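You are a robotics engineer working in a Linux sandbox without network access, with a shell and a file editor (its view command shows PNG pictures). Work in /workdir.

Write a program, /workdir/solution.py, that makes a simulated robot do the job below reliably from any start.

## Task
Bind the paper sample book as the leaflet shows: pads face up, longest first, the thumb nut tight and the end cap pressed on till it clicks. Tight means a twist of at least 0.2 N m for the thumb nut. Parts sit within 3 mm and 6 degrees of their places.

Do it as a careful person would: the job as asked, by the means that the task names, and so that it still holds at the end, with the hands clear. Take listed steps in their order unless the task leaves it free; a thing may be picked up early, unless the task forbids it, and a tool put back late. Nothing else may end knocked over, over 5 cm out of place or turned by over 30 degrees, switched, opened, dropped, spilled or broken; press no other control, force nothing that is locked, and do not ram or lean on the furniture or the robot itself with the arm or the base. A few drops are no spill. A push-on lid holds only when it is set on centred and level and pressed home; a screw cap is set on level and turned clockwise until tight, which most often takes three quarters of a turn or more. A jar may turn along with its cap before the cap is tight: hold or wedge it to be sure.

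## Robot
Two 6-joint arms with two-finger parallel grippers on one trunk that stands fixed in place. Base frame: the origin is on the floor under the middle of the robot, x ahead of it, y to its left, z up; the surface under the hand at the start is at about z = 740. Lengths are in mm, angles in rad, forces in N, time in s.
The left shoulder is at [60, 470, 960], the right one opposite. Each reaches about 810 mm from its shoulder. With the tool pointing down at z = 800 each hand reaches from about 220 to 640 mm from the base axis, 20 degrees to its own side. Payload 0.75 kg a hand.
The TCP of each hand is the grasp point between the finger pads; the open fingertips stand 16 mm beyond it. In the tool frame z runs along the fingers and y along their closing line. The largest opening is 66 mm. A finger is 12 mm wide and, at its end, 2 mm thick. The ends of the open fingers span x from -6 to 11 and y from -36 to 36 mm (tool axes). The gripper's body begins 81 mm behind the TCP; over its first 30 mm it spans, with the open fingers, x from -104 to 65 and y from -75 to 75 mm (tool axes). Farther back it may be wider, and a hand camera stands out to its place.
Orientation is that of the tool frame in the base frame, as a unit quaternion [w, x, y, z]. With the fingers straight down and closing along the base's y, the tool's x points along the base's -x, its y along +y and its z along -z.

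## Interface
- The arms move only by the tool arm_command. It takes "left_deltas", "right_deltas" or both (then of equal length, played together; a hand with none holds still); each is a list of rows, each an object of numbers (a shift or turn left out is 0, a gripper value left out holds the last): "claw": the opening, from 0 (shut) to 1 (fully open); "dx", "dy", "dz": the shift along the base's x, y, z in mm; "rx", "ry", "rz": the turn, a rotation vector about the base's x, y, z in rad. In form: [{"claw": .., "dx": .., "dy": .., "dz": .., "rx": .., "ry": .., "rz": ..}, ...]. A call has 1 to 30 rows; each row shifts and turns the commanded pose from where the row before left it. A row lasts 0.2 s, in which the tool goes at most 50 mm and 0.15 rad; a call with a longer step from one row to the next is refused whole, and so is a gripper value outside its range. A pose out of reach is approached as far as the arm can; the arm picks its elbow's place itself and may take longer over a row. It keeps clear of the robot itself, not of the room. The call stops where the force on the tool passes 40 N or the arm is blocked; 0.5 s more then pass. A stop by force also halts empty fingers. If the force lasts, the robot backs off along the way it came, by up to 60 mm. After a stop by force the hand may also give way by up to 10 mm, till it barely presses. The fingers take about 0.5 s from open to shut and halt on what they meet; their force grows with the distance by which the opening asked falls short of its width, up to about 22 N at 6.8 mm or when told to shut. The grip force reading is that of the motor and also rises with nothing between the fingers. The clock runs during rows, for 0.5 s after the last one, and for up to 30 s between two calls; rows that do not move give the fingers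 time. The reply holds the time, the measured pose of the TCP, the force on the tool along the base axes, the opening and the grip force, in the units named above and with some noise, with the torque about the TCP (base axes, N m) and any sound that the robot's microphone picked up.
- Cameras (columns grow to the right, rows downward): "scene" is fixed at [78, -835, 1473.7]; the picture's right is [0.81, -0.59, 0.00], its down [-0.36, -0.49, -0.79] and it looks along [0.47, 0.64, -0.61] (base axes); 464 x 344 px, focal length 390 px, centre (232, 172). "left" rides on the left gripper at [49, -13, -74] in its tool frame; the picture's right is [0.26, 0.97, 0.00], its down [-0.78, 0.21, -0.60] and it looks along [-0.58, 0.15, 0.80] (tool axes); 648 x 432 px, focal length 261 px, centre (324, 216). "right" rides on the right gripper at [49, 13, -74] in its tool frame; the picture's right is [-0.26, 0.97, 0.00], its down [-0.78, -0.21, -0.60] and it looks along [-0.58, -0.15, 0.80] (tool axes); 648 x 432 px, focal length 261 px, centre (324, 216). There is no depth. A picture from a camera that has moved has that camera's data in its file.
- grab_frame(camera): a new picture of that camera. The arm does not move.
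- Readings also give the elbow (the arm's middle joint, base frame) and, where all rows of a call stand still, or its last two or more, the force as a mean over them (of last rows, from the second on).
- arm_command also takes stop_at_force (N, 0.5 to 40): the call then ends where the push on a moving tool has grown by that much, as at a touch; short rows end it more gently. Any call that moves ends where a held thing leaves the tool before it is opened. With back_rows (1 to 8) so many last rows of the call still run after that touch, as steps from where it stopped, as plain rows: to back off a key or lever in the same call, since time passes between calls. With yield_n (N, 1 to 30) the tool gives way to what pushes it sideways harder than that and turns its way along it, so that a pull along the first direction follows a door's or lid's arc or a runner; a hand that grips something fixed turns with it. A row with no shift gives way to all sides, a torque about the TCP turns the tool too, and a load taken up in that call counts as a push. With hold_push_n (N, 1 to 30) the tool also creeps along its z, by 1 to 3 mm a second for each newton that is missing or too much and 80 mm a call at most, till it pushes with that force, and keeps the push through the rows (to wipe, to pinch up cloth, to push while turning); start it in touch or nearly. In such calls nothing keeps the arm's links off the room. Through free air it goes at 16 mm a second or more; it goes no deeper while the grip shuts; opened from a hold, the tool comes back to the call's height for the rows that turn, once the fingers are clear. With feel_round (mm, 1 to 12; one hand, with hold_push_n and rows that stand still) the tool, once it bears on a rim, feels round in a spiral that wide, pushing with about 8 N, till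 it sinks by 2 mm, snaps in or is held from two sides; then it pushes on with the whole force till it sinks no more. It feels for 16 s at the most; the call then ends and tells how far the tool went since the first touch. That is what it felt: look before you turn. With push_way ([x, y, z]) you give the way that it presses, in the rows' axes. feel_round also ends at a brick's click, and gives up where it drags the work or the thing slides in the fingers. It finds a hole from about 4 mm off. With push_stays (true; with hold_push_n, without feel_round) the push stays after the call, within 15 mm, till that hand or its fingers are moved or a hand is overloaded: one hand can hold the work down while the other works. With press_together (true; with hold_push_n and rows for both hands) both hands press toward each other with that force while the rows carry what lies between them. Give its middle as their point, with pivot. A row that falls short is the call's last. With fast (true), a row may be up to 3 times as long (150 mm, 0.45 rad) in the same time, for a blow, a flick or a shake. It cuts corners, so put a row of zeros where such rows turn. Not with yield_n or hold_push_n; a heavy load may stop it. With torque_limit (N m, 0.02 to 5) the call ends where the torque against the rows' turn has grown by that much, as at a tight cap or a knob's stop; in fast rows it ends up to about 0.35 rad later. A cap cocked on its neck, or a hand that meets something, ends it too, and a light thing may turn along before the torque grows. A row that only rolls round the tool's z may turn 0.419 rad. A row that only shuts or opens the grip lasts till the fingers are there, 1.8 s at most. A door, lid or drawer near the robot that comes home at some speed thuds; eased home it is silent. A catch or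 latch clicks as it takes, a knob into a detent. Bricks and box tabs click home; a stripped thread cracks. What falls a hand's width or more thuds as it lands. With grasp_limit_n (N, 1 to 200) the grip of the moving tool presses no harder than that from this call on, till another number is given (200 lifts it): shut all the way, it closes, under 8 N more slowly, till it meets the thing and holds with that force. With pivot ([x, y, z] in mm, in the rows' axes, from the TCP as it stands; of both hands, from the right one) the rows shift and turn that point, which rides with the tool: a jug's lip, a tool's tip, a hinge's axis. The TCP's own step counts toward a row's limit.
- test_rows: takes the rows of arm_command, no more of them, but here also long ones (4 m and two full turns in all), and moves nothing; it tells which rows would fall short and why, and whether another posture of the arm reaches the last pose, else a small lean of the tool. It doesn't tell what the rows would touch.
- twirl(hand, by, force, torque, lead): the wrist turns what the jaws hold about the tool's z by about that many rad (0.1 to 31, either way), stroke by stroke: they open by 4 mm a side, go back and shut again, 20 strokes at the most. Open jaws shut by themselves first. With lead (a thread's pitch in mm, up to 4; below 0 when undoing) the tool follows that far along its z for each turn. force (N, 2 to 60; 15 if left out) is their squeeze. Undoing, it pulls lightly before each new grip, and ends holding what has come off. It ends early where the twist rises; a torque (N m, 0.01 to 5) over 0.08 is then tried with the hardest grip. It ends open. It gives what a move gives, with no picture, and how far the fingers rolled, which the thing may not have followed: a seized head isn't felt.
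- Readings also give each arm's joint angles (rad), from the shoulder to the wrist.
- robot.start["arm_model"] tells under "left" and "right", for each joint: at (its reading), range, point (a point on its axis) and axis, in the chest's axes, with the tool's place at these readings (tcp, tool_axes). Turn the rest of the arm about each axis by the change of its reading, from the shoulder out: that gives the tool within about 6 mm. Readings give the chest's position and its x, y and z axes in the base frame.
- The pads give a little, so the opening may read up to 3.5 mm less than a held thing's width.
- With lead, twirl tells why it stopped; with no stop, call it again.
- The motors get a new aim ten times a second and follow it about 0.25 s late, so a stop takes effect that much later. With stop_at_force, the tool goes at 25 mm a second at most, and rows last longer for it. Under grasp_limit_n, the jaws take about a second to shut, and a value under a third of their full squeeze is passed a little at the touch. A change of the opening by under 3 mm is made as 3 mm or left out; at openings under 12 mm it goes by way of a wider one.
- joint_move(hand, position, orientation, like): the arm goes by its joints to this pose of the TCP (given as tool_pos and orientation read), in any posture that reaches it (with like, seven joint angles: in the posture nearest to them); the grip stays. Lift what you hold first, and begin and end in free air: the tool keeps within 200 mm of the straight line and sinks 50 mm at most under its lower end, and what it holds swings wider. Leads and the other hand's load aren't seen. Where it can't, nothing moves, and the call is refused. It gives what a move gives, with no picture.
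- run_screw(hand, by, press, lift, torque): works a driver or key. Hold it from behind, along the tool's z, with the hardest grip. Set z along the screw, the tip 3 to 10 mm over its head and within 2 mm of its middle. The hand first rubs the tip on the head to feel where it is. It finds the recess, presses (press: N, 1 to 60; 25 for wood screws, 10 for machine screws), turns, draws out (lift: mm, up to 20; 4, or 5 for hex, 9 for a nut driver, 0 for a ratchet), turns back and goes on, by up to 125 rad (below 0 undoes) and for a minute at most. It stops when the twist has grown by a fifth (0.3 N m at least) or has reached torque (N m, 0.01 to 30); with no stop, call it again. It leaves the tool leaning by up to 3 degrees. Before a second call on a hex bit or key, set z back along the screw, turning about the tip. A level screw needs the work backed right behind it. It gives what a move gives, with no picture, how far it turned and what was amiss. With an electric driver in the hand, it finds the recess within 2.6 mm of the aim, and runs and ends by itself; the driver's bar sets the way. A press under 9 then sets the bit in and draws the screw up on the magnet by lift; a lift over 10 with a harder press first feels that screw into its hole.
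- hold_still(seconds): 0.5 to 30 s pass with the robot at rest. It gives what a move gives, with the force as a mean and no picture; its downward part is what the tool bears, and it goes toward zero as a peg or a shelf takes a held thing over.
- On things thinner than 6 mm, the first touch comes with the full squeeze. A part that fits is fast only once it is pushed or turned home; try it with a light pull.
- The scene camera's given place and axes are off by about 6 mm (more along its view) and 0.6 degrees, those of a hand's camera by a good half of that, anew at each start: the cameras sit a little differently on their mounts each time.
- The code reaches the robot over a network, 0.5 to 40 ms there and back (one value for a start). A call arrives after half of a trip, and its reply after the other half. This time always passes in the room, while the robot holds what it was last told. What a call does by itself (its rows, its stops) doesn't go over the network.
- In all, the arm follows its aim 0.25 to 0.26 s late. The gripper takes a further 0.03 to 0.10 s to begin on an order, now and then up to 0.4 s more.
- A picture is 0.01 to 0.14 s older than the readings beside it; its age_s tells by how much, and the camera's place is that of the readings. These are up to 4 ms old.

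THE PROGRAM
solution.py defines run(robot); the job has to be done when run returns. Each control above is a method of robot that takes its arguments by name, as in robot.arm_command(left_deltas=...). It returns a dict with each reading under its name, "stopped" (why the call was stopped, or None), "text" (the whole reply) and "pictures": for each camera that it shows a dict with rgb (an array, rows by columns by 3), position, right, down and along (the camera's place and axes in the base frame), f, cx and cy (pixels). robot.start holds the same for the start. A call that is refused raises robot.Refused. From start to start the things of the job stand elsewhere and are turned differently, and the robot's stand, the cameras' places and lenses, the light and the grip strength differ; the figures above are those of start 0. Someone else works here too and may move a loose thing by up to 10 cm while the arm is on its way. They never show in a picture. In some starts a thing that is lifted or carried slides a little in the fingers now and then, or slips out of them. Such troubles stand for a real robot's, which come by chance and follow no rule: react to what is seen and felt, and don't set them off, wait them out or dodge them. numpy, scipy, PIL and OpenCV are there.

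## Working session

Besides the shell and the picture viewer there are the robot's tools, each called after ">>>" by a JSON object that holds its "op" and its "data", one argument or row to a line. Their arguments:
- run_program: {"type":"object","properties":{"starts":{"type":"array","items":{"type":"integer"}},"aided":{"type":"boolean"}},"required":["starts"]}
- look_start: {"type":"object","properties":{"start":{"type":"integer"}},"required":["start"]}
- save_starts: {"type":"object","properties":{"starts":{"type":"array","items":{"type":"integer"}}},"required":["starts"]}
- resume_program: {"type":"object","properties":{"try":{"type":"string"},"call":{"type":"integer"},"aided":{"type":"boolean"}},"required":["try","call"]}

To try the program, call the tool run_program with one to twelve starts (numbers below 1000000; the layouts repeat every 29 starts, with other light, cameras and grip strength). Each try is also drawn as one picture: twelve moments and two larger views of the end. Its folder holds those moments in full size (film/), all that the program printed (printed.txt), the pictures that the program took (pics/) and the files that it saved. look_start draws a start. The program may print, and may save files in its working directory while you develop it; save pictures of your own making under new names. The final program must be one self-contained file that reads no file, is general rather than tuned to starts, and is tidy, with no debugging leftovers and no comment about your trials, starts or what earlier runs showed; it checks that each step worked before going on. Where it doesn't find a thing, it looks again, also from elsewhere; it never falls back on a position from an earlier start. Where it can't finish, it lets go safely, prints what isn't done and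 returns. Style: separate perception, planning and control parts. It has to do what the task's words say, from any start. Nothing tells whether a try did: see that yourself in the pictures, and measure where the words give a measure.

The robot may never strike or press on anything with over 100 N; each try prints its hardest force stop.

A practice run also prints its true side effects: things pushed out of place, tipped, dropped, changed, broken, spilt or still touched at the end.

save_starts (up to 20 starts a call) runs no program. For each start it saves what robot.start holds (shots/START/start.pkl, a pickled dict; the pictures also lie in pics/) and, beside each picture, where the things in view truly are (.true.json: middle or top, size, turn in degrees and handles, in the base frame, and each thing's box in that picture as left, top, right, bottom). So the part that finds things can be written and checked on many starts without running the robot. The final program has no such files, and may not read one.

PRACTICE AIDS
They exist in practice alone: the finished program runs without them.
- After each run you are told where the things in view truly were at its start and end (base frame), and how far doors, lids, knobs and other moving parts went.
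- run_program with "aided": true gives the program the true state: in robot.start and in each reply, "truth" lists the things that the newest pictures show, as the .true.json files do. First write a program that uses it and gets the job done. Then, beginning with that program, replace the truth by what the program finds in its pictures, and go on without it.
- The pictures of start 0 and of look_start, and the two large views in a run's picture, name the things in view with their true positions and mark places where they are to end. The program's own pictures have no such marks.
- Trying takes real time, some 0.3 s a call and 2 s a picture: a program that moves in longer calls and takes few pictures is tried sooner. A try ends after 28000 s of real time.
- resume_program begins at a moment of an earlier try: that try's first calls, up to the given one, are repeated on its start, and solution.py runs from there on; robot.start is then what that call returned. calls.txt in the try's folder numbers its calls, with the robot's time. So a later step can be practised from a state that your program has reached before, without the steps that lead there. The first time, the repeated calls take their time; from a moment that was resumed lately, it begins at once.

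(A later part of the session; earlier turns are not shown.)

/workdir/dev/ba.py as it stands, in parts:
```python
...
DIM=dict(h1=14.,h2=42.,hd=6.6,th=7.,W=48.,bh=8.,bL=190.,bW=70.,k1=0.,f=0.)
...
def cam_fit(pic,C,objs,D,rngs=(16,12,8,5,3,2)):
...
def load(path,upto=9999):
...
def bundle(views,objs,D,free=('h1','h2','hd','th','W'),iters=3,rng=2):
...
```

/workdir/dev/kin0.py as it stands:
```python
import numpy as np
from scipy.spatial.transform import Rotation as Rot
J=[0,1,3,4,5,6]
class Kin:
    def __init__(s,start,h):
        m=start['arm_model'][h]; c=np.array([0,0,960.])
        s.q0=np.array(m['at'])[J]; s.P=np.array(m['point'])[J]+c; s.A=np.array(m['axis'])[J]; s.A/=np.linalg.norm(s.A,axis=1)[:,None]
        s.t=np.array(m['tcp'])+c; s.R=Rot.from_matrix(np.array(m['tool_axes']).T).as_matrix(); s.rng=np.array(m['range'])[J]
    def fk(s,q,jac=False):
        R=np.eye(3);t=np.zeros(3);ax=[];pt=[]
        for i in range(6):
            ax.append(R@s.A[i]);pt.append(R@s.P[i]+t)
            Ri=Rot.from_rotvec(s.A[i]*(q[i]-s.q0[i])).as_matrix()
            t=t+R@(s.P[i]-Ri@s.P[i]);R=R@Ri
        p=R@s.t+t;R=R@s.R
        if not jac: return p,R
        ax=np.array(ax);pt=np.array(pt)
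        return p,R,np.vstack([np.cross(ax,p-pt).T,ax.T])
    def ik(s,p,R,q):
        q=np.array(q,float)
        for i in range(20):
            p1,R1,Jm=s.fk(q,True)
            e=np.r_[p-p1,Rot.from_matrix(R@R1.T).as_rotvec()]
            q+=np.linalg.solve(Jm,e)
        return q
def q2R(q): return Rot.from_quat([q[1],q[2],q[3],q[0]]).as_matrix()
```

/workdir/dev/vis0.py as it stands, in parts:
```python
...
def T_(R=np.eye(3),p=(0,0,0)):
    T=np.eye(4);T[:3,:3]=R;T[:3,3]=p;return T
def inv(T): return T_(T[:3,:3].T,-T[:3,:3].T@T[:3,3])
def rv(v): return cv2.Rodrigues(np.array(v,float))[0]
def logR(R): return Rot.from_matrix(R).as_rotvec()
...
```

>>> {"op": "run_program", "data": {
  "starts": [0,5],
  "aided": true
}}

```text
start 0: the program ran to its end; ended at 273 s after 184 calls; force stops 0; side effects: none; picture: runs/006_start0/film.png
truly, at the start (base frame, mm): sample book stand middle [445.0, -105.0, 797.0], turned 80.0 degrees; white sample pad middle [470.0, 132.0, 755.0], turned -74.0 degrees; pink sample pad middle [675.0, -292.0, 755.0], turned -92.0 degrees; yellow sample pad middle [506.0, -299.0, 755.0], turned -86.0 degrees; blue sample pad middle [553.0, 151.0, 755.0], turned -79.0 degrees; green sample pad middle [387.0, 113.0, 755.0], turned -74.0 degrees; orange sample pad middle [590.0, -295.0, 755.0], turned -92.0 degrees; purple sample pad middle [582.0, 341.0, 755.0], turned -96.0 degrees; cream sample pad middle [457.0, -491.0, 755.0], turned -93.0 degrees; red sample pad middle [751.0, 317.0, 755.0], turned -95.0 degrees; cover board middle [666.0, 329.0, 754.0], turned -95.0 degrees; clamp plate middle [548.0, -567.0, 743.0], turned -32.0 degrees; thumb nut middle [603.0, -182.0, 747.0], turned 75.0 degrees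; end cap middle [425.0, -283.0, 748.0], turned -155.0 degrees; slat rest middle [470.0, 132.0, 746.0], turned -77.0 degrees
truly, at the end (base frame, mm): sample book stand middle [445.0, -105.0, 797.0], turned 80.0 degrees; white sample pad middle [470.0, 132.0, 755.0], turned -74.0 degrees; pink sample pad middle [675.0, -292.0, 755.0], turned -92.0 degrees; yellow sample pad middle [506.0, -299.0, 755.0], turned -86.0 degrees; blue sample pad middle [553.0, 151.0, 755.0], turned -79.0 degrees; green sample pad middle [387.0, 113.0, 755.0], turned -74.0 degrees; orange sample pad middle [590.0, -295.0, 755.0], turned -92.0 degrees; purple sample pad middle [582.0, 341.0, 755.0], turned -96.0 degrees; cream sample pad middle [457.0, -491.0, 755.0], turned -93.0 degrees; red sample pad middle [751.0, 317.0, 755.0], turned -95.0 degrees; cover board middle [666.0, 329.0, 754.0], turned -95.0 degrees; clamp plate middle [548.0, -567.0, 743.0], turned -32.0 degrees; end cap middle [425.0, -283.0, 748.0], turned -155.0 degrees; slat rest middle [542.0, -493.0, 746.0], turned -91.0 degrees; slat rest middle [590.0, -295.0, 746.0], turned -88.0 degrees; slat rest middle [666.0, 329.0, 746.0], turned -98.0 degrees
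one 218.3
148 left [565.  363.2 920. ] err [-2.7  0.8  5.1] [0.7 0.5 0.3] F [-24.6, 0.8, -3.3] w 66.0 0.1 None 222.7
149 left [585.  363.2 862.5] err [-3.7  0.2  5.7] [ 0.1  1.  -0. ] F [-24.7, 0.5, -0.8] w 66.0 0.0 None 223.8
151 left [573.  356.4 925. ] err [ -1.3   2.3 -11.3] [0.1 2.3 0.2] F [22.7, -5.3, 0.8] w 66.0 0.1 None 226.8
153 left [383.5  98.  915. ] err [1.7 4.5 3.2] [0.5 0.3 0.5] F [-16.1, 14.5, -3.4] w 66.0 0.1 None 229.4
155 left [419.3  88.6 915. ] err [1.1 2.8 2.7] [0.1 1.2 0.6] F [6.7, -8.6, 4.2] w 66.0 0.0 None 231.4
157 left [387.  102.9 915. ] err [-1.   2.5  5.1] [0.2 0.6 0.3] F [-16.8, 17.8, -3.6] w 66.0 0.0 None 234.5
159 left [279.8 109.5 920. ] err [ 0.9  2.1 -4.3] [2.2 1.3 0.6] F [9.4, -18.7, -1.4] w 66.0 0.0 None 238.9
160 left [299.8 109.5 859.6] err [-0.3 -1.  10.9] [ 0.4  0.8 -0.1] F [1.1, -3.9, 5.5] w 66.0 0.1 None 240.1
162 left [279.8 109.5 920. ] err [ 0.2  3.9 -9.3] [2.6 1.4 0.1] F [0.1, 3.4, -7.2] w 66.0 0.0 None 241.0
163 left [570.1 348.3 913.3] err [-2.1  0.   5.4] [ 0.2  1.2 -0.4] F [-28.9, 4.4, -4.3] w 66.0 0.0 None 245.3
165 left [469.8 143.1 912.2] err [ -1.    2.2 -11.9] [2.2 2.8 0.2] F [17.3, -13.8, -0.1] w 66.0 0.0 None 249.0
167 left [571.8 345.7 920. ] err [ -3.4  -0.  -11. ] [0.9 3.2 0.2] F [14.5, -4.7, -0.4] w 66.0 0.1 None 251.4
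168 left [591.8 345.7 862. ] err [-6.5  0.2  5.1] [ 0.8  2.  -0.1] F [-18.2, 4.9, -0.2] w 66.0 0.0 None 252.5
170 left [561.8 345.7 940. ] err [  3.    3.  -12.7] [1.2 2.8 0.3] F [11.0, -2.3, -4.8] w 66.0 0.2 None 253.7
171 left [ 338.9  102.5 1004.1] err [0.1 3.  6.1] [ 0.5  0.3 -0.5] F [-11.7, 15.9, -7.8] w 66.0 0.0 None 259.8
172 left [ 380.  420. 1050.] err [ 0.2 -0.6  6.8] [ 0.1  1.4 -0.6] F [11.2, -4.1, 5.8] w 66.0 0.1 None 262.2
173 left [ 430.  450. 1100.] err [-4.5 -2.5  2. ] [0.  7.1 0. ] F [9.3, -1.2, 4.1] w 66.0 0.0 None 264.3
174 left [ 430.  450. 1100.] err [-4.7 -2.5  1.7] [ 0.3  7.1 -0. ] F [7.9, -0.5, 3.9] w 66.0 0.1 None 265.6
176 left [ 430.  450. 1100.] err [-5.3 -4.   0.6] [-0.1  6.9 -0.4] F [4.3, -0.1, 0.4] w 48.0 0.0 None 267.2
178 left [ 430.  450. 1100.] err [-5.4 -4.   0.4] [-0.   6.9 -0.5] F [3.6, -0.9, 0.7] w 25.9 0.1 None 268.8
180 left [ 430.  450. 1100.] err [-5.5 -3.9  0.2] [-0.1  6.8 -0.4] F [2.8, -1.2, 1.5] w 13.0 0.0 None 270.3
182 left [ 430.  450. 1100.] err [-5.6 -3.7 -0.2] [-0.   7.1 -0.5] F [2.3, -0.8, 0.3] w 0.0 17.2 None 271.7
184 left [ 300.  420. 1000.] err [123.3  25.8  96.2] [ -0.2 -71.8  -0.6] F [2.5, 0.4, 1.0] w 65.7 0.1 None 273.0

start 5: the program ran to its end; ended at 264 s after 184 calls; force stops 0; side effects: none; picture: runs/006_start5/film.png
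truly, at the start (base frame, mm): sample book stand middle [420.0, -56.0, 797.0], turned 18.0 degrees; white sample pad middle [572.0, 114.0, 755.0], turned -91.0 degrees; pink sample pad middle [660.0, -265.0, 755.0], turned -102.0 degrees; yellow sample pad middle [492.0, -241.0, 755.0], turned -96.0 degrees; blue sample pad middle [657.0, 108.0, 755.0], turned -96.0 degrees; green sample pad middle [488.0, 120.0, 755.0], turned -91.0 degrees; orange sample pad middle [576.0, -253.0, 755.0], turned -102.0 degrees; purple sample pad middle [486.0, 259.0, 755.0], turned -88.0 degrees; cream sample pad middle [602.0, -459.0, 755.0], turned -97.0 degrees; red sample pad middle [656.0, 259.0, 755.0], turned -87.0 degrees; cover board middle [571.0, 259.0, 754.0], turned -87.0 degrees; clamp plate middle [768.0, -468.0, 755.0], turned 30.0 degrees; thumb nut middle [393.0, 55.0, 747.0], turned -43.0 degrees; end cap middle [661.0, -66.0, 748.0], turned -118.0 degrees; slat rest middle [572.0, 114.0, 746.0], turned -94.0 degrees; slat rest middle [571.0, 259.0, 746.0], turned -90.0 degrees
truly, at the end (base frame, mm): sample book stand middle [420.0, -56.0, 797.0], turned 18.0 degrees; white sample pad middle [572.0, 114.0, 755.0], turned -91.0 degrees; pink sample pad middle [660.0, -265.0, 755.0], turned -102.0 degrees; yellow sample pad middle [492.0, -241.0, 755.0], turned -96.0 degrees; blue sample pad middle [657.0, 108.0, 755.0], turned -96.0 degrees; green sample pad middle [488.0, 120.0, 755.0], turned -91.0 degrees; orange sample pad middle [576.0, -253.0, 755.0], turned -102.0 degrees; purple sample pad middle [486.0, 259.0, 755.0], turned -88.0 degrees; cream sample pad middle [602.0, -459.0, 755.0], turned -97.0 degrees; red sample pad middle [656.0, 259.0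, 755.0], turned -87.0 degrees; cover board middle [571.0, 259.0, 754.0], turned -87.0 degrees; clamp plate middle [768.0, -468.0, 755.0], turned 30.0 degrees; thumb nut middle [393.0, 55.0, 747.0], turned -43.0 degrees; end cap middle [661.0, -66.0, 748.0], turned -118.0 degrees; slat rest middle [576.0, -253.0, 746.0], turned -98.0 degrees; slat rest middle [571.0, 259.0, 746.0], turned -90.0 degrees
57.8] err [-8.2 -1.3  2. ] [ 0.7  0.8 -0.1] F [-20.1, 5.7, 0.3] w 66.0 0.1 None 218.8
150 left [569.2 283.5 920. ] err [ -2.    1.2 -15.7] [ 1.   1.6 -0. ] F [20.9, -6.3, -1.0] w 66.0 0.1 None 219.7
151 left [544.9 176.6 908.3] err [ -3.8   1.3 -17.2] [1.2 2.1 0.3] F [18.5, -14.2, -1.0] w 66.0 0.1 None 222.1
153 left [516.  101.8 915. ] err [ -3.5   2.5 -19. ] [1.3 2.3 0.6] F [16.2, -15.2, -1.9] w 66.0 0.1 None 223.8
155 left [518.6 111.5 915. ] err [-4.7 -1.6  1.4] [0.4 0.7 0.2] F [-22.4, 12.2, -2.8] w 66.0 0.0 None 228.2
157 left [549.  118.6 915. ] err [-4.4 -0.1  1. ] [0.3 1.4 0.6] F [-23.0, 16.8, -5.4] w 66.0 0.2 None 230.2
159 left [543.7 243.2 920. ] err [ -5.5  -2.6 -15.8] [0.5 3.  0. ] F [21.4, -11.7, 0.7] w 66.0 0.0 None 232.3
160 left [563.7 243.2 876.2] err [-9.3 -1.7  1.6] [0.1 1.7 0. ] F [-17.9, 8.3, -0.9] w 66.0 0.0 None 233.5
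162 left [543.7 243.2 920. ] err [ -2.8  -1.6 -15.9] [0.5 2.5 0.1] F [19.5, -9.6, -1.3] w 66.0 0.2 None 234.5
163 left [491.4 212.  920. ] err [ -4.2  -0.3 -13.7] [1.4 2.5 1. ] F [16.1, -13.7, -1.8] w 66.0 0.0 None 236.8
164 left [511.4 212.  853.4] err [-7.1 -2.4  4.6] [0.4 1.3 0.1] F [-5.4, 3.8, 3.9] w 66.0 0.0 None 238.0
166 left [491.4 212.  920. ] err [ -3.1  -0.3 -14.6] [1.5 2.1 0.4] F [10.9, -8.6, -3.9] w 66.0 0.1 None 238.9
167 left [562.8 287.8 901.2] err [ -6.3  -2.1 -12.9] [ 1.4  3.1 -0.2] F [15.6, -6.6, -2.1] w 66.0 0.2 None 242.9
169 left [532.8 287.8 940. ] err [ -2.5  -0.6 -10.5] [ 1.   2.4 -0.1] F [15.2, -3.9, -3.6] w 66.0 0.0 None 244.0
171 left [ 340.7   96.5 1004.5] err [-2.9 -0.4  3.8] [ 0.2  0.1 -0.2] F [-10.1, 15.2, -6.6] w 66.0 0.1 None 251.2
172 left [ 380.  420. 1050.] err [-2.  -6.   3.9] [ 0.3  1.4 -0.4] F [9.9, -3.6, 5.3] w 66.0 0.1 None 253.6
173 left [ 430.  450. 1100.] err [-7.3 -7.3  0.1] [-0.5  6.5 -0.3] F [6.6, -2.2, 3.1] w 66.0 0.0 None 255.7
174 left [ 430.  450. 1100.] err [-7.3 -7.3  0.3] [ 0.   6.3 -0.4] F [5.5, -1.6, 3.3] w 66.0 0.0 None 257.1
176 left [ 430.  450. 1100.] err [-7.7 -7.5 -1. ] [ 0.3  6.4 -0.5] F [8.7, -1.4, 3.2] w 48.0 0.1 None 258.6
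178 left [ 430.  450. 1100.] err [-7.7 -7.6 -0.3] [ 0.   6.3 -0.6] F [3.6, -1.7, 0.4] w 26.0 0.0 None 260.0
180 left [ 430.  450. 1100.] err [-7.8 -7.5 -0.6] [ 0.   6.3 -0.6] F [4.2, -1.9, 1.0] w 13.0 0.2 None 261.6
182 left [ 430.  450. 1100.] err [-7.9 -7.5 -0.8] [ 0.   6.3 -0.4] F [5.2, -1.5, 1.5] w 0.0 24.3 None 263.2
184 left [ 300.  420. 1000.] err [119.7  23.2  92. ] [ -0.2 -71.6  -0.1] F [3.4, 3.7, -2.2] w 66.0 0.2 None 264.5
```

```bash
ls /workdir/runs
```

```text
002_start1
004_start0
005_start0
006_start0
006_start5
```

```bash
cd /workdir; cat > dev/a4.py <<'E'
import sys
from ba import *
run=sys.argv[1]
L,objs,views=load(f'/workdir/runs/{run}/log.pkl')
views=[v for v in views if v['read'][v['h']+'_tool_pos'][2]<1000]
D=dict(DIM);rng=np.random.default_rng(0)
Eprev={'left':np.eye(4),'right':np.eye(4)}
for v in views:
    C0=v['pic'].T;best=(-1,)
    for k in range(25):
        E=Eprev[v['h']] if k%2==0 else np.eye(4)
        C=T_(rv(rng.normal(0,.03 if k else 0,3))@E[:3,:3]@C0[:3,:3],C0[:3,3]+E[:3,3])
        C,M,A=cam_fit(v['pic'],C,objs,D,(20,14,9,5,3,2))
        if not M: continue
        w=np.concatenate([m['w'] for m in M]);sc=(w>.2).sum()
        if np.linalg.norm(C[:3,3]-C0[:3,3])>35: continue
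        if sc>best[0]: best=(sc,C,sc/len(w))
        if best[2]>.6 and k>=1: break
    if best[0]<0: v['q']=0;continue
    v['C']=best[1];v['q']=best[2]
    if v['q']>.5: Eprev[v['h']]=T_(v['C'][:3,:3]@C0[:3,:3].T,v['C'][:3,3]-C0[:3,3])
views=[v for v in views if v['q']>.35]
bundle(views,objs,D,free=('h1','h2','hd','th','W','bh','bL','bW'),iters=4)
D2=dict(D)
out=[]
for v in views:
    C0=v['pic'].T;C=v['C'];w=np.concatenate([m['w'] for m in v['M']])
    print(v['i'],v['h'],round(v['q'],2),(w>.3).sum(),len(w),'cam',C[:3,3]-C0[:3,3],np.degrees(logR(C[:3,:3]@C0[:3,:3].T)),np.array(v['read'][v['h']+'_joint angles'])[J])
    out.append(dict(i=v['i'],h=v['h'],C=C,C0=C0,A=v['A'],read={k:x for k,x in v['read'].items() if k not in('pictures','truth')},cmd=v['cmd'],good=(w>.3).mean(),n=(w>.3).sum()))
for o in objs: print(o['name'],o['x']-o['x0'])
pickle.dump((out,{k:x for k,x in L[0][2].items() if k!='pictures'},objs),open(f'/workdir/dev/cal_{run}.pkl','wb'))
bundle(views,objs,D,free=('h1','h2','hd','th','W','bh','bL','bW','k1','f'),iters=2)
E
cd dev; export OMP_NUM_THREADS=1 OPENBLAS_NUM_THREADS=1; (python3 a4.py 006_start0 > o0.txt &  python3 a4.py 006_start5 > o5.txt; wait); cat o0.txt; grep -v -e left -e right o5.txt
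```

```text
mad 0.156 {'h1': 14.003, 'h2': 42.025, 'hd': 6.807, 'th': 6.81, 'W': 47.931, 'bh': 10.64, 'bL': 188.649, 'bW': 69.224, 'k1': 0.0, 'f': 0.0}
mad 0.142 {'h1': 13.992, 'h2': 41.996, 'hd': 6.853, 'th': 6.791, 'W': 47.896, 'bh': 11.212, 'bL': 188.689, 'bW': 69.049, 'k1': 0.0, 'f': 0.0}
mad 0.138 {'h1': 13.987, 'h2': 41.985, 'hd': 6.868, 'th': 6.791, 'W': 47.886, 'bh': 11.486, 'bL': 188.722, 'bW': 68.949, 'k1': 0.0, 'f': 0.0}
mad 0.136 {'h1': 13.985, 'h2': 41.983, 'hd': 6.873, 'th': 6.793, 'W': 47.883, 'bh': 11.623, 'bL': 188.745, 'bW': 68.897, 'k1': 0.0, 'f': 0.0}
3 right 0.89 208 253 cam [-9.98 -2.32 -7.72] [ 4.55 -0.22 -2.3 ] [-0.04  0.18  1.81 -0.11  1.25 -2.8 ]
5 right 0.79 344 425 cam [-0.14 -3.92 -2.24] [ 3.74  3.58 -1.42] [ 0.7   0.39  1.58  0.39  0.93 -2.46]
8 right 0.94 106 120 cam [-1.75 -0.13 -5.96] [ 4.45  1.17 -2.38] [ 0.03  0.44  1.62 -0.03  1.28 -2.15]
11 right 0.64 258 362 cam [ 1.54  0.56 -1.35] [ 4.53  2.1  -1.31] [ 0.3   0.48  1.41  0.27  1.38 -1.73]
13 right 0.71 318 420 cam [ 3.24 -0.35 -2.19] [ 4.56  1.28 -1.51] [ 0.29  0.5   1.37  0.25  1.3  -0.93]
15 right 0.77 319 378 cam [ 3.5  -1.61 -2.88] [ 4.19  2.23 -1.77] [ 0.42  0.5   1.38  0.02  1.29 -0.76]
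17 right 0.66 338 443 cam [ 8.4  -2.17  3.25] [ 3.56  1.36 -2.24] [ 0.35  0.14  2.02  0.43  0.56 -0.49]
19 right 0.81 394 532 cam [ 3.41 -4.79 -2.1 ] [ 4.06  2.23 -1.87] [ 0.48  0.48  1.39 -0.15  1.39 -0.11]
21 right 0.86 137 177 cam [ 23.14 -12.59  -5.5 ] [ 6.07  5.37 -2.09] [ 0.07  0.38  1.54 -0.15  1.33 -0.03]
23 right 0.84 468 549 cam [ 5.64 -6.27  1.23] [ 3.91  1.5  -1.79] [0.34 0.43 1.48 0.09 1.12 0.26]
25 right 0.82 300 317 cam [ 9.57 -7.55  3.82] [ 3.25  2.84 -2.04] [0.75 0.45 1.52 0.31 0.65 0.44]
28 right 0.75 127 181 cam [ 1.99 -4.03  2.16] [ 4.6   2.05 -0.99] [0.24 0.72 1.12 0.03 1.39 1.58]
30 right 0.75 183 226 cam [-0.4  -8.25 -0.73] [ 3.05  2.94 -1.47] [ 0.42  0.7   1.1  -0.25  1.55  2.03]
32 right 0.73 288 473 cam [ -1.19 -11.07  -0.85] [ 3.49  2.68 -0.71] [ 0.38  0.78  0.82 -0.07  1.59  2.13]
35 right 0.92 227 283 cam [-4.77 -8.16 -2.45] [ 3.51  2.81 -1.33] [ 0.39  0.85  0.84 -0.24  1.73  2.69]
37 right 0.7 224 349 cam [-1.73 -7.8  -2.37] [ 3.41  2.89 -1.43] [ 0.36  0.64  1.17 -0.04  1.41  2.7 ]
39 right 0.99 111 115 cam [ 0.78 -5.73  1.24] [ 3.44  2.33 -1.11] [0.22 0.58 1.29 0.18 1.5  2.27]
41 right 0.75 268 393 cam [ 1.37 -9.19  1.96] [ 3.3   2.65 -1.64] [0.44 0.48 1.43 0.12 1.27 2.14]
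43 right 0.67 291 354 cam [  0.38 -12.38   0.55] [ 3.7   2.61 -1.  ] [ 0.44  0.78  0.88 -0.16  1.57  1.71]
46 right 1.0 50 61 cam [10.34 -9.54  0.56] [ 4.14  3.01 -2.34] [-0.12  0.24  1.87  0.03  1.25  1.55]
49 right 0.63 229 350 cam [-4.64 -6.68 -0.78] [ 3.3   1.02 -1.04] [ 0.8   0.75  0.92 -0.1   1.52  0.39]
51 right 0.73 518 632 cam [ 5.54 -5.57  1.05] [ 4.06  1.25 -1.58] [0.33 0.49 1.42 0.23 1.28 0.19]
53 right 0.86 439 495 cam [ 5.06 -3.65  0.24] [ 3.59  2.17 -2.3 ] [ 0.42  0.42  1.54 -0.12  1.02 -0.07]
55 right 0.76 315 359 cam [ 5.69 -5.97  1.32] [ 2.92  4.35 -1.69] [ 0.93  0.63  1.15 -0.23  1.21 -0.13]
57 right 0.78 435 569 cam [ 3.35 -5.6  -5.6 ] [ 3.78  4.08 -0.9 ] [ 0.84  0.82  0.79 -0.12  1.63 -0.7 ]
59 right 0.73 295 325 cam [ 2.12 -1.   -4.29] [ 4.02  2.28 -2.07] [ 0.43  0.47  1.44 -0.09  1.27 -0.84]
61 right 0.85 361 448 cam [ 1.34 -4.47 -6.48] [ 3.76  4.11 -1.16] [ 0.81  0.72  0.97 -0.09  1.42 -1.12]
63 right 0.81 261 344 cam [ 2.24 -0.48 -5.95] [ 4.83  0.21 -2.26] [-0.11  0.15  1.96  0.18  0.93 -1.84]
65 right 0.67 25 44 cam [34.05  9.48 -3.48] [-0.5   6.19 -3.58] [ 0.22  0.16  1.91 -0.5   1.21 -2.31]
67 right 0.75 164 208 cam [-0.5  -4.56 -5.38] [ 4.46  2.22 -1.67] [ 0.3   0.19  1.83  0.18  0.94 -2.56]
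86 left 0.89 490 542 cam [-2.92  2.15 -0.98] [-0.14  0.47  5.9 ] [ 0.33  0.84  0.87  0.01  1.42 -2.49]
89 left 0.94 547 571 cam [-3.44  1.17 -1.2 ] [-0.47 -1.13  5.81] [ 0.44  0.84  0.97 -0.25  1.37 -2.01]
92 left 0.67 135 234 cam [-3.05 -6.2   0.3 ] [1.7  0.75 6.26] [ 0.28  0.95  0.74  0.16  1.54 -1.4 ]
94 left 0.98 424 431 cam [-1.82 -1.58 -1.52] [-0.15 -0.99  5.81] [ 0.4   0.72  1.01 -0.2   1.47 -1.25]
96 left 0.89 394 407 cam [-1.31 -1.82  2.24] [0.34 0.97 6.21] [ 0.96  0.5   1.35 -0.01  1.2  -0.61]
98 left 0.73 355 410 cam [-0.03 -2.43 -0.06] [1.34 1.87 5.51] [ 0.84  0.54  1.3   0.35  1.19 -0.13]
101 left 0.69 520 584 cam [ 4.08 -0.51 -0.46] [1.33 2.51 5.33] [0.5  0.41 1.71 0.48 1.04 0.42]
104 left 0.97 416 433 cam [ 2.7  -0.71 -1.6 ] [ 1.77 -0.83  5.66] [0.78 0.67 1.07 0.05 1.69 0.57]
106 left 0.74 494 513 cam [ 3.78 -0.25 -0.41] [-0.46  1.75  5.7 ] [0.74 0.37 1.65 0.12 0.83 0.88]
109 left 0.93 437 461 cam [ 3.62  1.6  -1.17] [ 1.19 -0.53  5.83] [ 0.64  0.83  0.97 -0.03  1.54  1.21]
111 left 0.89 411 481 cam [ 3.69  3.14 -1.36] [0.11 1.33 5.8 ] [0.66 0.51 1.38 0.1  1.11 1.73]
113 left 0.93 299 335 cam [ 1.43  4.58 -1.68] [1.6  0.14 5.73] [0.61 0.8  0.79 0.09 1.75 2.32]
116 left 0.94 118 118 cam [1.12 4.84 0.14] [-2.04 -1.71  5.35] [ 0.38  0.56  1.45 -0.55  0.94  2.62]
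119 left 0.95 330 355 cam [4.24 4.61 2.35] [-1.85  1.09  5.74] [ 1.01  0.33  1.64 -0.33  0.97  2.75]
122 left 0.93 313 320 cam [-0.31  5.13 -0.76] [ 0.84 -0.32  5.87] [ 0.64  0.93  0.76 -0.04  1.59  2.78]
126 left 0.96 354 360 cam [-0.98  4.32 -0.9 ] [0.08 0.28 5.92] [ 0.25  0.64  1.18 -0.02  1.34  2.88]
130 left 0.79 184 237 cam [ 1.89  7.47 -1.34] [0.16 0.06 6.29] [ 0.71  0.59  1.35 -0.05  1.32  2.77]
134 left 0.89 409 446 cam [0.91 4.95 0.51] [-1.61 -2.09  5.32] [ 0.83  0.7   1.13 -0.52  1.41  2.71]
138 left 0.99 121 123 cam [0.87 5.3  0.39] [-1.23 -1.13  5.83] [ 0.38  0.68  1.18 -0.31  1.19  2.38]
142 left 0.87 361 391 cam [ 0.86  4.26 -1.88] [1.01 2.34 5.33] [0.04 0.87 0.93 0.34 1.52 2.07]
146 left 0.96 446 463 cam [ 3.9   1.34 -0.29] [-0.02  0.05  5.95] [ 0.83  0.45  1.47 -0.09  1.21  1.45]
150 left 1.0 122 123 cam [ 4.36  0.56 -1.69] [1.39 2.7  5.26] [0.06 0.84 0.95 0.39 1.51 0.9 ]
152 left 0.86 104 114 cam [11.82  5.11  5.67] [-1.91  2.3   5.57] [ 0.24  0.54  1.28 -0.07  1.18  0.7 ]
154 left 0.93 371 412 cam [ 3.14 -0.6  -0.73] [1.78 0.84 5.67] [0.75 0.59 1.2  0.24 1.46 0.57]
156 left 0.94 457 473 cam [ 1.58 -1.94 -0.36] [-0.7  -0.14  5.92] [ 0.87  0.59  1.18 -0.17  1.31  0.24]
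158 left 0.8 352 402 cam [-0.95 -2.11 -1.85] [ 2.2  -0.92  5.57] [ 0.79  0.78  0.88  0.13  1.81 -0.26]
161 left 0.67 208 253 cam [-4.38  0.84 -2.09] [-0.42 -2.15  5.73] [ 1.11  0.54  1.48 -0.28  1.37 -1.21]
164 left 0.89 364 415 cam [-1.58 -1.79  0.18] [1.36 0.94 5.63] [ 0.17  0.85  0.73  0.16  1.78 -1.37]
166 left 0.83 291 380 cam [-2.27 -0.66 -1.35] [0.39 0.37 6.16] [ 0.7   0.64  1.14 -0.07  1.35 -1.83]
169 left 0.96 645 668 cam [-2.74  0.87 -1.97] [-1.54 -0.25  5.74] [ 0.29  0.61  1.34 -0.19  0.99 -2.1 ]
sample book stand [-0.11 -0.32 -0.01]
white sample pad [-0.15  0.39 -0.  ]
pink sample pad [0.12 0.13 0.01]
yellow sample pad [-0.36 -0.02  0.01]
blue sample pad [-0.38  0.38 -0.  ]
green sample pad [ 0.03  0.49 -0.  ]
orange sample pad [ 0.63 -0.46  0.01]
purple sample pad [ 0.59 -0.11 -0.  ]
cream sample pad [ 0.12 -0.06 -0.  ]
red sample pad [-0.49 -0.43 -0.01]
mad 0.135 {'h1': 13.986, 'h2': 41.985, 'hd': 6.876, 'th': 6.792, 'W': 47.886, 'bh': 11.639, 'bL': 188.707, 'bW': 68.89, 'k1': 0.001, 'f': 0.051}
mad 0.139 {'h1': 13.985, 'h2': 41.979, 'hd': 6.878, 'th': 6.795, 'W': 47.884, 'bh': 11.644, 'bL': 188.694, 'bW': 68.888, 'k1': 0.001, 'f': 0.031}
mad 0.15 {'h1': 13.987, 'h2': 41.882, 'hd': 6.648, 'th': 6.799, 'W': 47.873, 'bh': 10.066, 'bL': 189.865, 'bW': 69.498, 'k1': 0.0, 'f': 0.0}
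mad 0.137 {'h1': 13.986, 'h2': 41.882, 'hd': 6.662, 'th': 6.774, 'W': 47.861, 'bh': 11.103, 'bL': 189.776, 'bW': 68.674, 'k1': 0.0, 'f': 0.0}
mad 0.133 {'h1': 13.984, 'h2': 41.873, 'hd': 6.666, 'th': 6.77, 'W': 47.85, 'bh': 11.184, 'bL': 189.838, 'bW': 68.562, 'k1': 0.0, 'f': 0.0}
mad 0.134 {'h1': 13.984, 'h2': 41.873, 'hd': 6.665, 'th': 6.768, 'W': 47.846, 'bh': 11.209, 'bL': 189.865, 'bW': 68.541, 'k1': 0.0, 'f': 0.0}
sample book stand [-0.01  0.3  -0.01]
white sample pad [-0.04  0.5  -0.  ]
pink sample pad [ 0.03 -0.26  0.  ]
yellow sample pad [ 0.36 -1.44  0.01]
blue sample pad [-0.59  0.44 -0.  ]
green sample pad [-0.52  0.79 -0.  ]
orange sample pad [ 0.18 -0.79  0.  ]
purple sample pad [ 0.52  0.1  -0.  ]
cream sample pad [-0.08  0.8  -0.  ]
red sample pad [ 0.15 -0.47 -0.01]
mad 0.133 {'h1': 13.985, 'h2': 41.88, 'hd': 6.667, 'th': 6.762, 'W': 47.862, 'bh': 11.21, 'bL': 189.774, 'bW': 68.476, 'k1': 0.001, 'f': 0.625}
mad 0.14 {'h1': 13.987, 'h2': 41.885, 'hd': 6.652, 'th': 6.76, 'W': 47.857, 'bh': 11.191, 'bL': 189.808, 'bW': 68.483, 'k1': 0.001, 'f': 0.67}
```

```bash
cd /workdir; cat > dev/a5.py <<'E'
import sys
from ba import *
def prep(run,h):
    out,start,objs=pickle.load(open(f'/workdir/dev/cal_{run}.pkl','rb'))
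    K=Kin(start,h);V=[v for v in out if v['h']==h and v['n']>200]
    Ms=[inv(T_(q2R(v['read'][h+'_orientation']),v['read'][h+'_tool_pos']))@v['C0'] for v in out if v['h']==h]
    M=T_(Rot.from_matrix([m[:3,:3] for m in Ms]).mean().as_matrix(),np.mean([m[:3,3] for m in Ms],0))
    for v in V:
        Tt=v['C0']@inv(M);v['q']=K.ik(Tt[:3,3],Tt[:3,:3],np.array(v['read'][h+'_joint angles'])[J])
        cov=np.linalg.inv(v['A'])*4+np.diag([.1**2]*3+[.0003**2]*3);v['W']=np.linalg.cholesky(np.linalg.inv(cov)).T
        p,R,Jm=K.fk(v['q'],True);v['tau']=Jm.T@np.r_[np.array(v['read'][h+'_force'])/1000,v['read'][h+'_ft_torque']]
    return K,M,V
def frames(K,q):
    R=np.eye(3);t=np.zeros(3);ax=[];pt=[]
    for i in range(6):
        ax.append(R@K.A[i]);pt.append(R@K.P[i]+t)
        Ri=rv(K.A[i]*(q[i]-K.q0[i]));t=t+R@(K.P[i]-Ri@K.P[i]);R=R@Ri
    return np.array(ax),np.array(pt),R@K.t+t,R@K.R
def grav(K,q):
    ax,pt,p,R=frames(K,q);g=np.array([0,0,-9.81e-3])
    ms=[(1,.79,pt[1]+.72*(pt[2]-pt[1])),(2,.32,pt[2]+.53*(pt[3]-pt[2])),(3,.41,pt[3]+.5*(pt[4]-pt[3])),(4,.115,pt[4]+.45*(pt[5]-pt[4])),(5,.6,p+R@[-24,0,-100])]
    return np.array([sum(m*ax[j]@np.cross(c-pt[j],g) for k,m,c in ms if k>=j) for j in range(6)])
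def fitm(K,M,V,terms,show=False):
    def basis(v):
        q=v['q'];tg=grav(K,q);B=[];N=[];S=[]
        def add(j,val,n,s): e=np.zeros(6);e[j]=val;B.append(e);N.append(n+str(j));S.append(s)
        for j in range(6):
            add(j,1,'b',.1)
            if 'g' in terms and j>0: add(j,tg[j],'g',.1)
            if 's' in terms and j>0: add(j,np.tanh(tg[j]/.02),'s',.02)
            if 'k' in terms: add(j,q[j],'k',.02)
            if 't' in terms: add(j,v['tau'][j],'t',.02)
            if 'c' in terms: add(j,np.cos(q[j]),'c',.02);add(j,np.sin(q[j]),'sin',.02)
        return np.array(B).T,N,S
    Bs=[basis(v) for v in V];N=Bs[0][1];S=Bs[0][2];nb=len(N)
    def errs(x):
        out=[]
        for v,B in zip(V,Bs):
            p,R=K.fk(v['q']+B[0]@x[12:]);C=T_(p=[60,0,960])@T_(rv(x[9:12]),x[6:9])@T_(p=[-60,0,-960])@T_(R,p)@M@T_(rv(x[3:6]),x[:3])
            out.append(np.r_[v['C'][:3,3]-C[:3,3],logR(v['C'][:3,:3]@C[:3,:3].T)])
        return np.array(out)
    sig=np.r_[[5]*3,[.05]*3,[5 if 'B' in terms else .01]*3,[.02 if 'B' in terms else 1e-5]*3,S]
    r=least_squares(lambda x:np.r_[np.concatenate([v['W']@e for v,e in zip(V,errs(x))]),x/sig],np.zeros(12+nb),x_scale=sig,loss='soft_l1',f_scale=2)
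    E=errs(r.x)
    print(terms,'cost',round(r.cost),'rms',E[:,:3].std(0),np.degrees(E[:,3:].std(0)),'mount',r.x[:3],np.degrees(r.x[3:6]),'base',r.x[6:9],np.degrees(r.x[9:12]))
    print('    ',' '.join(f'{n}={1000*x:.1f}' for n,x in zip(N,r.x[12:])))
    if show:
        for v,e in zip(V,E): print(v['i'],e[:3],np.degrees(e[3:]),v['q'],grav(K,v['q']))
if __name__=='__main__':
  for run in ('006_start0','006_start5'):
    for h in('left','right'):
        K,M,V=prep(run,h);print(run,h,len(V),M[:3,3],M[:3,:3].T.round(4).tolist())
        for terms in ('','g','gB','gs','gk','gt','gc'): fitm(K,M,V,terms)
E
cd dev; export OMP_NUM_THREADS=1 OPENBLAS_NUM_THREADS=1; python3 a5.py
```

```text
006_start0 left 24 [ 48.61 -12.89 -73.97] [[0.2562, 0.9666, -0.0], [-0.7757, 0.2056, -0.5967], [-0.5768, 0.1529, 0.8025]]
 cost 350 rms [0.79 0.43 0.9 ] [0.17 0.21 0.08] mount [1.28 1.91 1.43] [-0.1   0.92 -1.08] base [ 0.01  0.01 -0.  ] [ 0. -0. -0.]
     b0=-2.0 b1=2.0 b2=-0.5 b3=-0.2 b4=5.5 b5=77.0
g cost 331 rms [0.78 0.47 0.97] [0.18 0.2  0.08] mount [1.26 2.   1.27] [-0.11  0.92 -1.07] base [0.   0.01 0.  ] [ 0. -0. -0.]
     b0=-2.0 b1=5.9 g1=-0.4 b2=-12.1 g2=3.6 b3=-0.1 g3=-2.0 b4=5.0 g4=-1.0 b5=77.0 g5=-0.1
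gB cost 128 rms [0.58 0.42 0.99] [0.14 0.2  0.08] mount [1.04 1.56 2.2 ] [-0.11  0.87 -1.11] base [0.18 3.21 2.74] [-0.1  -0.34 -0.09]
     b0=2.1 b1=17.1 g1=-0.6 b2=-9.6 g2=1.3 b3=1.5 g3=5.9 b4=4.8 g4=1.9 b5=82.1 g5=2.0
gs cost 326 rms [0.78 0.46 0.97] [0.17 0.2  0.08] mount [1.28 1.99 1.33] [-0.11  0.92 -1.08] base [0.   0.01 0.  ] [ 0. -0. -0.]
     b0=-2.0 b1=5.4 g1=-0.4 s1=0.2 b2=-10.4 g2=3.1 s2=-0.4 b3=-0.1 g3=-1.9 s3=-0.0 b4=5.1 g4=4.7 s4=-0.8 b5=76.9 g5=9.9 s5=-0.4
gk cost 286 rms [0.79 0.48 1.01] [0.16 0.21 0.07] mount [1.25 1.96 1.02] [-0.04  0.92 -1.07] base [0.   0.01 0.  ] [ 0. -0. -0.]
     b0=-1.5 k0=-1.1 b1=7.4 g1=-1.1 k1=6.7 b2=-31.4 g2=7.5 k2=4.7 b3=0.0 g3=-12.2 k3=-7.7 b4=2.5 g4=-10.4 k4=1.9 b5=77.0 g5=2.0 k5=0.1
gt cost 316 rms [0.78 0.46 0.91] [0.17 0.21 0.09] mount [1.24 2.11 1.12] [-0.11  0.93 -1.07] base [ 0.    0.01 -0.  ] [ 0. -0. -0.]
     b0=-2.0 t0=0.2 b1=3.5 g1=-0.1 t1=-0.3 b2=-12.8 g2=3.8 t2=0.1 b3=-0.2 g3=-2.0 t3=-0.0 b4=4.5 g4=-0.4 t4=0.0 b5=77.2 g5=-0.0 t5=4.5
gc cost 275 rms [0.75 0.47 0.98] [0.16 0.21 0.08] mount [1.3  1.77 1.25] [-0.01  0.94 -1.07] base [0.   0.01 0.  ] [ 0. -0. -0.]
     b0=1.5 c0=-3.1 sin0=-2.0 b1=9.5 g1=-2.4 c1=2.3 sin1=17.1 b2=-31.9 g2=10.1 c2=-5.5 sin2=-1.4 b3=3.0 g3=-17.9 c3=-3.1 sin3=-11.6 b4=2.4 g4=-15.6 c4=1.8 sin4=3.4 b5=76.8 g5=6.7 c5=0.7 sin5=0.7
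006_start0 right 22 [ 48.51  12.75 -75.19] [[-0.2556, 0.9668, 0.0003], [-0.7757, -0.2049, -0.5969], [-0.577, -0.1528, 0.8023]]
 cost 920 rms [2.61 1.19 1.47] [0.31 0.62 0.14] mount [-1.21  0.24  5.1 ] [-0.62  0.15  0.18] base [-0.01 -0.01 -0.  ] [ 0.  0. -0.]
     b0=-28.3 b1=2.5 b2=-10.3 b3=75.8 b4=23.2 b5=-20.3
g cost 838 rms [2.64 1.27 1.37] [0.33 0.61 0.09] mount [-1.17 -0.64  6.72] [-0.8   0.21  0.2 ] base [-0.   -0.01 -0.  ] [ 0.  0. -0.]
     b0=-29.6 b1=-3.3 g1=0.4 b2=1.2 g2=-3.7 b3=76.6 g3=17.5 b4=26.3 g4=19.3 b5=-20.9 g5=-24.0
gB cost 274 rms [2.53 0.81 1.39] [0.23 0.59 0.08] mount [-0.68  2.28  3.45] [-0.59  0.11  0.11] base [ 0.31 -3.73 -5.23] [0.06 0.79 0.1 ]
     b0=-23.5 b1=-26.2 g1=1.5 b2=-10.4 g2=-0.4 b3=73.3 g3=3.6 b4=28.3 g4=2.9 b5=-12.3 g5=-19.9
gs cost 820 rms [2.65 1.27 1.38] [0.33 0.6  0.08] mount [-1.08 -0.67  6.53] [-0.75  0.21  0.17] base [-0.   -0.01 -0.  ] [ 0.  0. -0.]
     b0=-29.9 b1=-2.5 g1=0.3 s1=-0.1 b2=-2.4 g2=-2.6 s2=-0.1 b3=76.8 g3=22.1 s3=-1.2 b4=26.3 g4=22.4 s4=-1.4 b5=-20.9 g5=20.3 s5=-1.8
gk cost 706 rms [2.46 1.39 1.22] [0.34 0.6  0.17] mount [-1.03 -0.21  6.07] [-0.73  0.2   0.16] base [-0.   -0.01 -0.  ] [ 0.  0. -0.]
     b0=-32.5 k0=6.4 b1=23.4 g1=-3.7 k1=3.7 b2=25.5 g2=-5.1 k2=-12.5 b3=77.0 g3=9.1 k3=-3.5 b4=32.2 g4=21.1 k4=-6.6 b5=-20.2 g5=-29.7 k5=0.1
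gt cost 831 rms [2.63 1.25 1.34] [0.33 0.6  0.09] mount [-1.16 -0.47  6.51] [-0.8   0.19  0.18] base [-0.01 -0.01 -0.  ] [ 0.  0. -0.]
     b0=-29.7 t0=0.4 b1=-5.4 g1=0.8 t1=-0.5 b2=12.6 g2=-7.1 t2=0.1 b3=77.0 g3=19.5 t3=-1.1 b4=26.0 g4=22.0 t4=-0.1 b5=-21.1 g5=-23.3 t5=-2.0
gc cost 646 rms [2.52 1.36 1.3 ] [0.32 0.6  0.17] mount [-1.04  0.12  5.43] [-0.62  0.18  0.13] base [-0.   -0.01 -0.  ] [ 0.  0. -0.]
     b0=-28.0 c0=-4.1 sin0=6.0 b1=42.4 g1=-19.3 c1=45.0 sin1=120.7 b2=-45.2 g2=13.3 c2=6.8 sin2=-10.6 b3=102.8 g3=-1.0 c3=-26.6 sin3=-8.6 b4=20.6 g4=-4.3 c4=15.0 sin4=0.2 b5=-20.4 g5=-37.8 c5=2.8 sin5=1.9
006_start5 left 25 [ 48.57 -12.84 -74.05] [[0.2563, 0.9666, -0.0001], [-0.7755, 0.2056, -0.5969], [-0.5769, 0.1531, 0.8023]]
 cost 540 rms [1.45 1.57 1.25] [0.44 0.42 0.06] mount [-2.42 -1.7   0.57] [-0.11 -0.84  0.72] base [ 0.  0. -0.] [-0.  0. -0.]
     b0=-19.5 b1=1.3 b2=-4.1 b3=48.3 b4=10.6 b5=-27.7
g cost 508 rms [1.43 1.53 1.26] [0.44 0.41 0.06] mount [-2.49 -2.15  1.52] [-0.16 -0.87  0.73] base [ 0.  0. -0.] [-0.  0. -0.]
     b0=-19.7 b1=-0.3 g1=-0.1 b2=-17.0 g2=4.3 b3=48.4 g3=7.1 b4=10.7 g4=1.8 b5=-27.7 g5=-1.0
gB cost 369 rms [1.45 1.62 1.18] [0.43 0.4  0.06] mount [-2.48 -1.89  1.37] [-0.12 -0.82  0.68] base [0.62 2.81 1.07] [-0.21 -0.16 -0.22]
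     b0=-17.7 b1=-2.9 g1=0.4 b2=-2.5 g2=0.9 b3=48.3 g3=8.0 b4=9.8 g4=4.5 b5=-23.5 g5=2.1
gs cost 496 rms [1.41 1.54 1.25] [0.43 0.42 0.06] mount [-2.45 -2.22  1.54] [-0.15 -0.86  0.72] base [0. 0. 0.] [-0.  0. -0.]
     b0=-19.6 b1=-0.5 g1=-0.1 s1=-0.0 b2=-14.9 g2=3.7 s2=-0.6 b3=48.2 g3=8.6 s3=-0.4 b4=11.2 g4=7.1 s4=-1.3 b5=-27.8 g5=-10.8 s5=0.6
gk cost 484 rms [1.5  1.51 1.27] [0.44 0.41 0.07] mount [-2.5  -1.75  1.2 ] [-0.21 -0.87  0.72] base [ 0.  0. -0.] [-0.  0. -0.]
     b0=-18.1 k0=-2.8 b1=-1.5 g1=0.4 k1=-3.6 b2=-13.9 g2=3.5 k2=-0.2 b3=48.5 g3=16.5 k3=6.5 b4=6.3 g4=5.9 k4=2.5 b5=-27.5 g5=-9.2 k5=-0.5
gt cost 489 rms [1.44 1.56 1.16] [0.43 0.42 0.06] mount [-2.46 -2.06  1.46] [-0.16 -0.86  0.73] base [0. 0. 0.] [-0.  0. -0.]
     b0=-20.1 t0=0.2 b1=3.1 g1=-0.6 t1=0.0 b2=-19.0 g2=5.1 t2=0.1 b3=48.9 g3=7.6 t3=-0.2 b4=10.0 g4=1.2 t4=-0.1 b5=-28.3 g5=2.0 t5=4.0
gc cost 474 rms [1.5  1.52 1.26] [0.44 0.41 0.07] mount [-2.51 -1.69  1.1 ] [-0.18 -0.88  0.73] base [ 0.  0. -0.] [-0.  0. -0.]
     b0=-24.3 c0=5.4 sin0=0.2 b1=9.1 g1=-0.1 c1=-6.1 sin1=-6.2 b2=-22.0 g2=3.7 c2=3.0 sin2=6.6 b3=37.4 g3=13.6 c3=11.4 sin3=4.8 b4=11.5 g4=3.5 c4=-2.3 sin4=-1.3 b5=-27.9 g5=-16.5 c5=0.9 sin5=-0.3
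006_start5 right 21 [ 48.45  12.86 -75.  ] [[-0.2557, 0.9668, 0.0001], [-0.7759, -0.2051, -0.5966], [-0.5768, -0.1526, 0.8025]]
 cost 547 rms [4.18 1.7  0.53] [0.25 1.02 0.07] mount [ 1.6   1.31 -1.17] [ 0.3   0.42 -0.55] base [-0.   -0.01 -0.  ] [-0. -0. -0.]
     b0=-29.9 b1=-7.1 b2=12.3 b3=72.0 b4=-12.5 b5=-16.4
g cost 516 rms [4.14 1.69 0.53] [0.25 1.01 0.06] mount [ 1.53  0.72 -0.02] [ 0.22  0.45 -0.5 ] base [ 0.   -0.01 -0.  ] [-0. -0.  0.]
     b0=-30.0 b1=-10.4 g1=0.0 b2=-5.9 g2=5.7 b3=71.9 g3=9.5 b4=-11.5 g4=4.6 b5=-16.5 g5=9.3
gB cost 253 rms [4.28 1.75 0.64] [0.3  1.01 0.05] mount [ 1.82  2.05 -1.29] [ 0.29  0.43 -0.52] base [-0.05 -4.16  1.15] [ 0.39 -0.97 -0.06]
     b0=-23.1 b1=16.6 g1=-0.4 b2=-3.3 g2=2.0 b3=74.0 g3=6.8 b4=-9.5 g4=1.1 b5=-11.2 g5=23.4
gs cost 499 rms [4.12 1.67 0.53] [0.26 1.02 0.05] mount [ 1.53  0.74 -0.01] [ 0.22  0.46 -0.5 ] base [ 0.   -0.01 -0.  ] [-0. -0.  0.]
     b0=-30.1 b1=-10.7 g1=0.1 s1=-0.4 b2=-5.8 g2=5.8 s2=-0.2 b3=71.7 g3=2.4 s3=1.2 b4=-11.3 g4=8.5 s4=-0.9 b5=-16.7 g5=35.6 s5=-1.1
gk cost 498 rms [4.09 1.72 0.53] [0.25 1.01 0.06] mount [1.63 0.77 0.1 ] [ 0.21  0.47 -0.52] base [ 0.   -0.01 -0.  ] [-0. -0.  0.]
     b0=-29.9 k0=-0.1 b1=6.7 g1=-3.0 k1=8.6 b2=-7.0 g2=7.8 k2=-4.0 b3=71.9 g3=11.5 k3=2.0 b4=-10.6 g4=6.9 k4=-1.5 b5=-16.2 g5=10.7 k5=-0.1
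gt cost 490 rms [4.15 1.68 0.52] [0.27 1.02 0.06] mount [ 1.69  0.92 -0.55] [ 0.24  0.47 -0.54] base [ 0.   -0.01 -0.  ] [-0. -0.  0.]
     b0=-30.4 t0=0.5 b1=-9.7 g1=0.1 t1=-0.3 b2=4.7 g2=2.6 t2=0.0 b3=72.1 g3=7.9 t3=3.1 b4=-12.8 g4=4.7 t4=0.2 b5=-16.4 g5=22.9 t5=2.9
gc cost 456 rms [4.08 1.32 0.56] [0.25 1.01 0.12] mount [1.76 0.9  0.09] [ 0.2   0.48 -0.55] base [ 0. -0. -0.] [-0. -0.  0.]
     b0=1.7 c0=-27.8 sin0=-16.9 b1=20.7 g1=-7.1 c1=3.0 sin1=36.6 b2=-32.5 g2=14.3 c2=1.3 sin2=-1.2 b3=62.9 g3=14.9 c3=9.7 sin3=3.7 b4=-8.1 g4=5.1 c4=-1.3 sin4=-4.7 b5=-16.0 g5=12.3 c5=-0.4 sin5=-0.1
```

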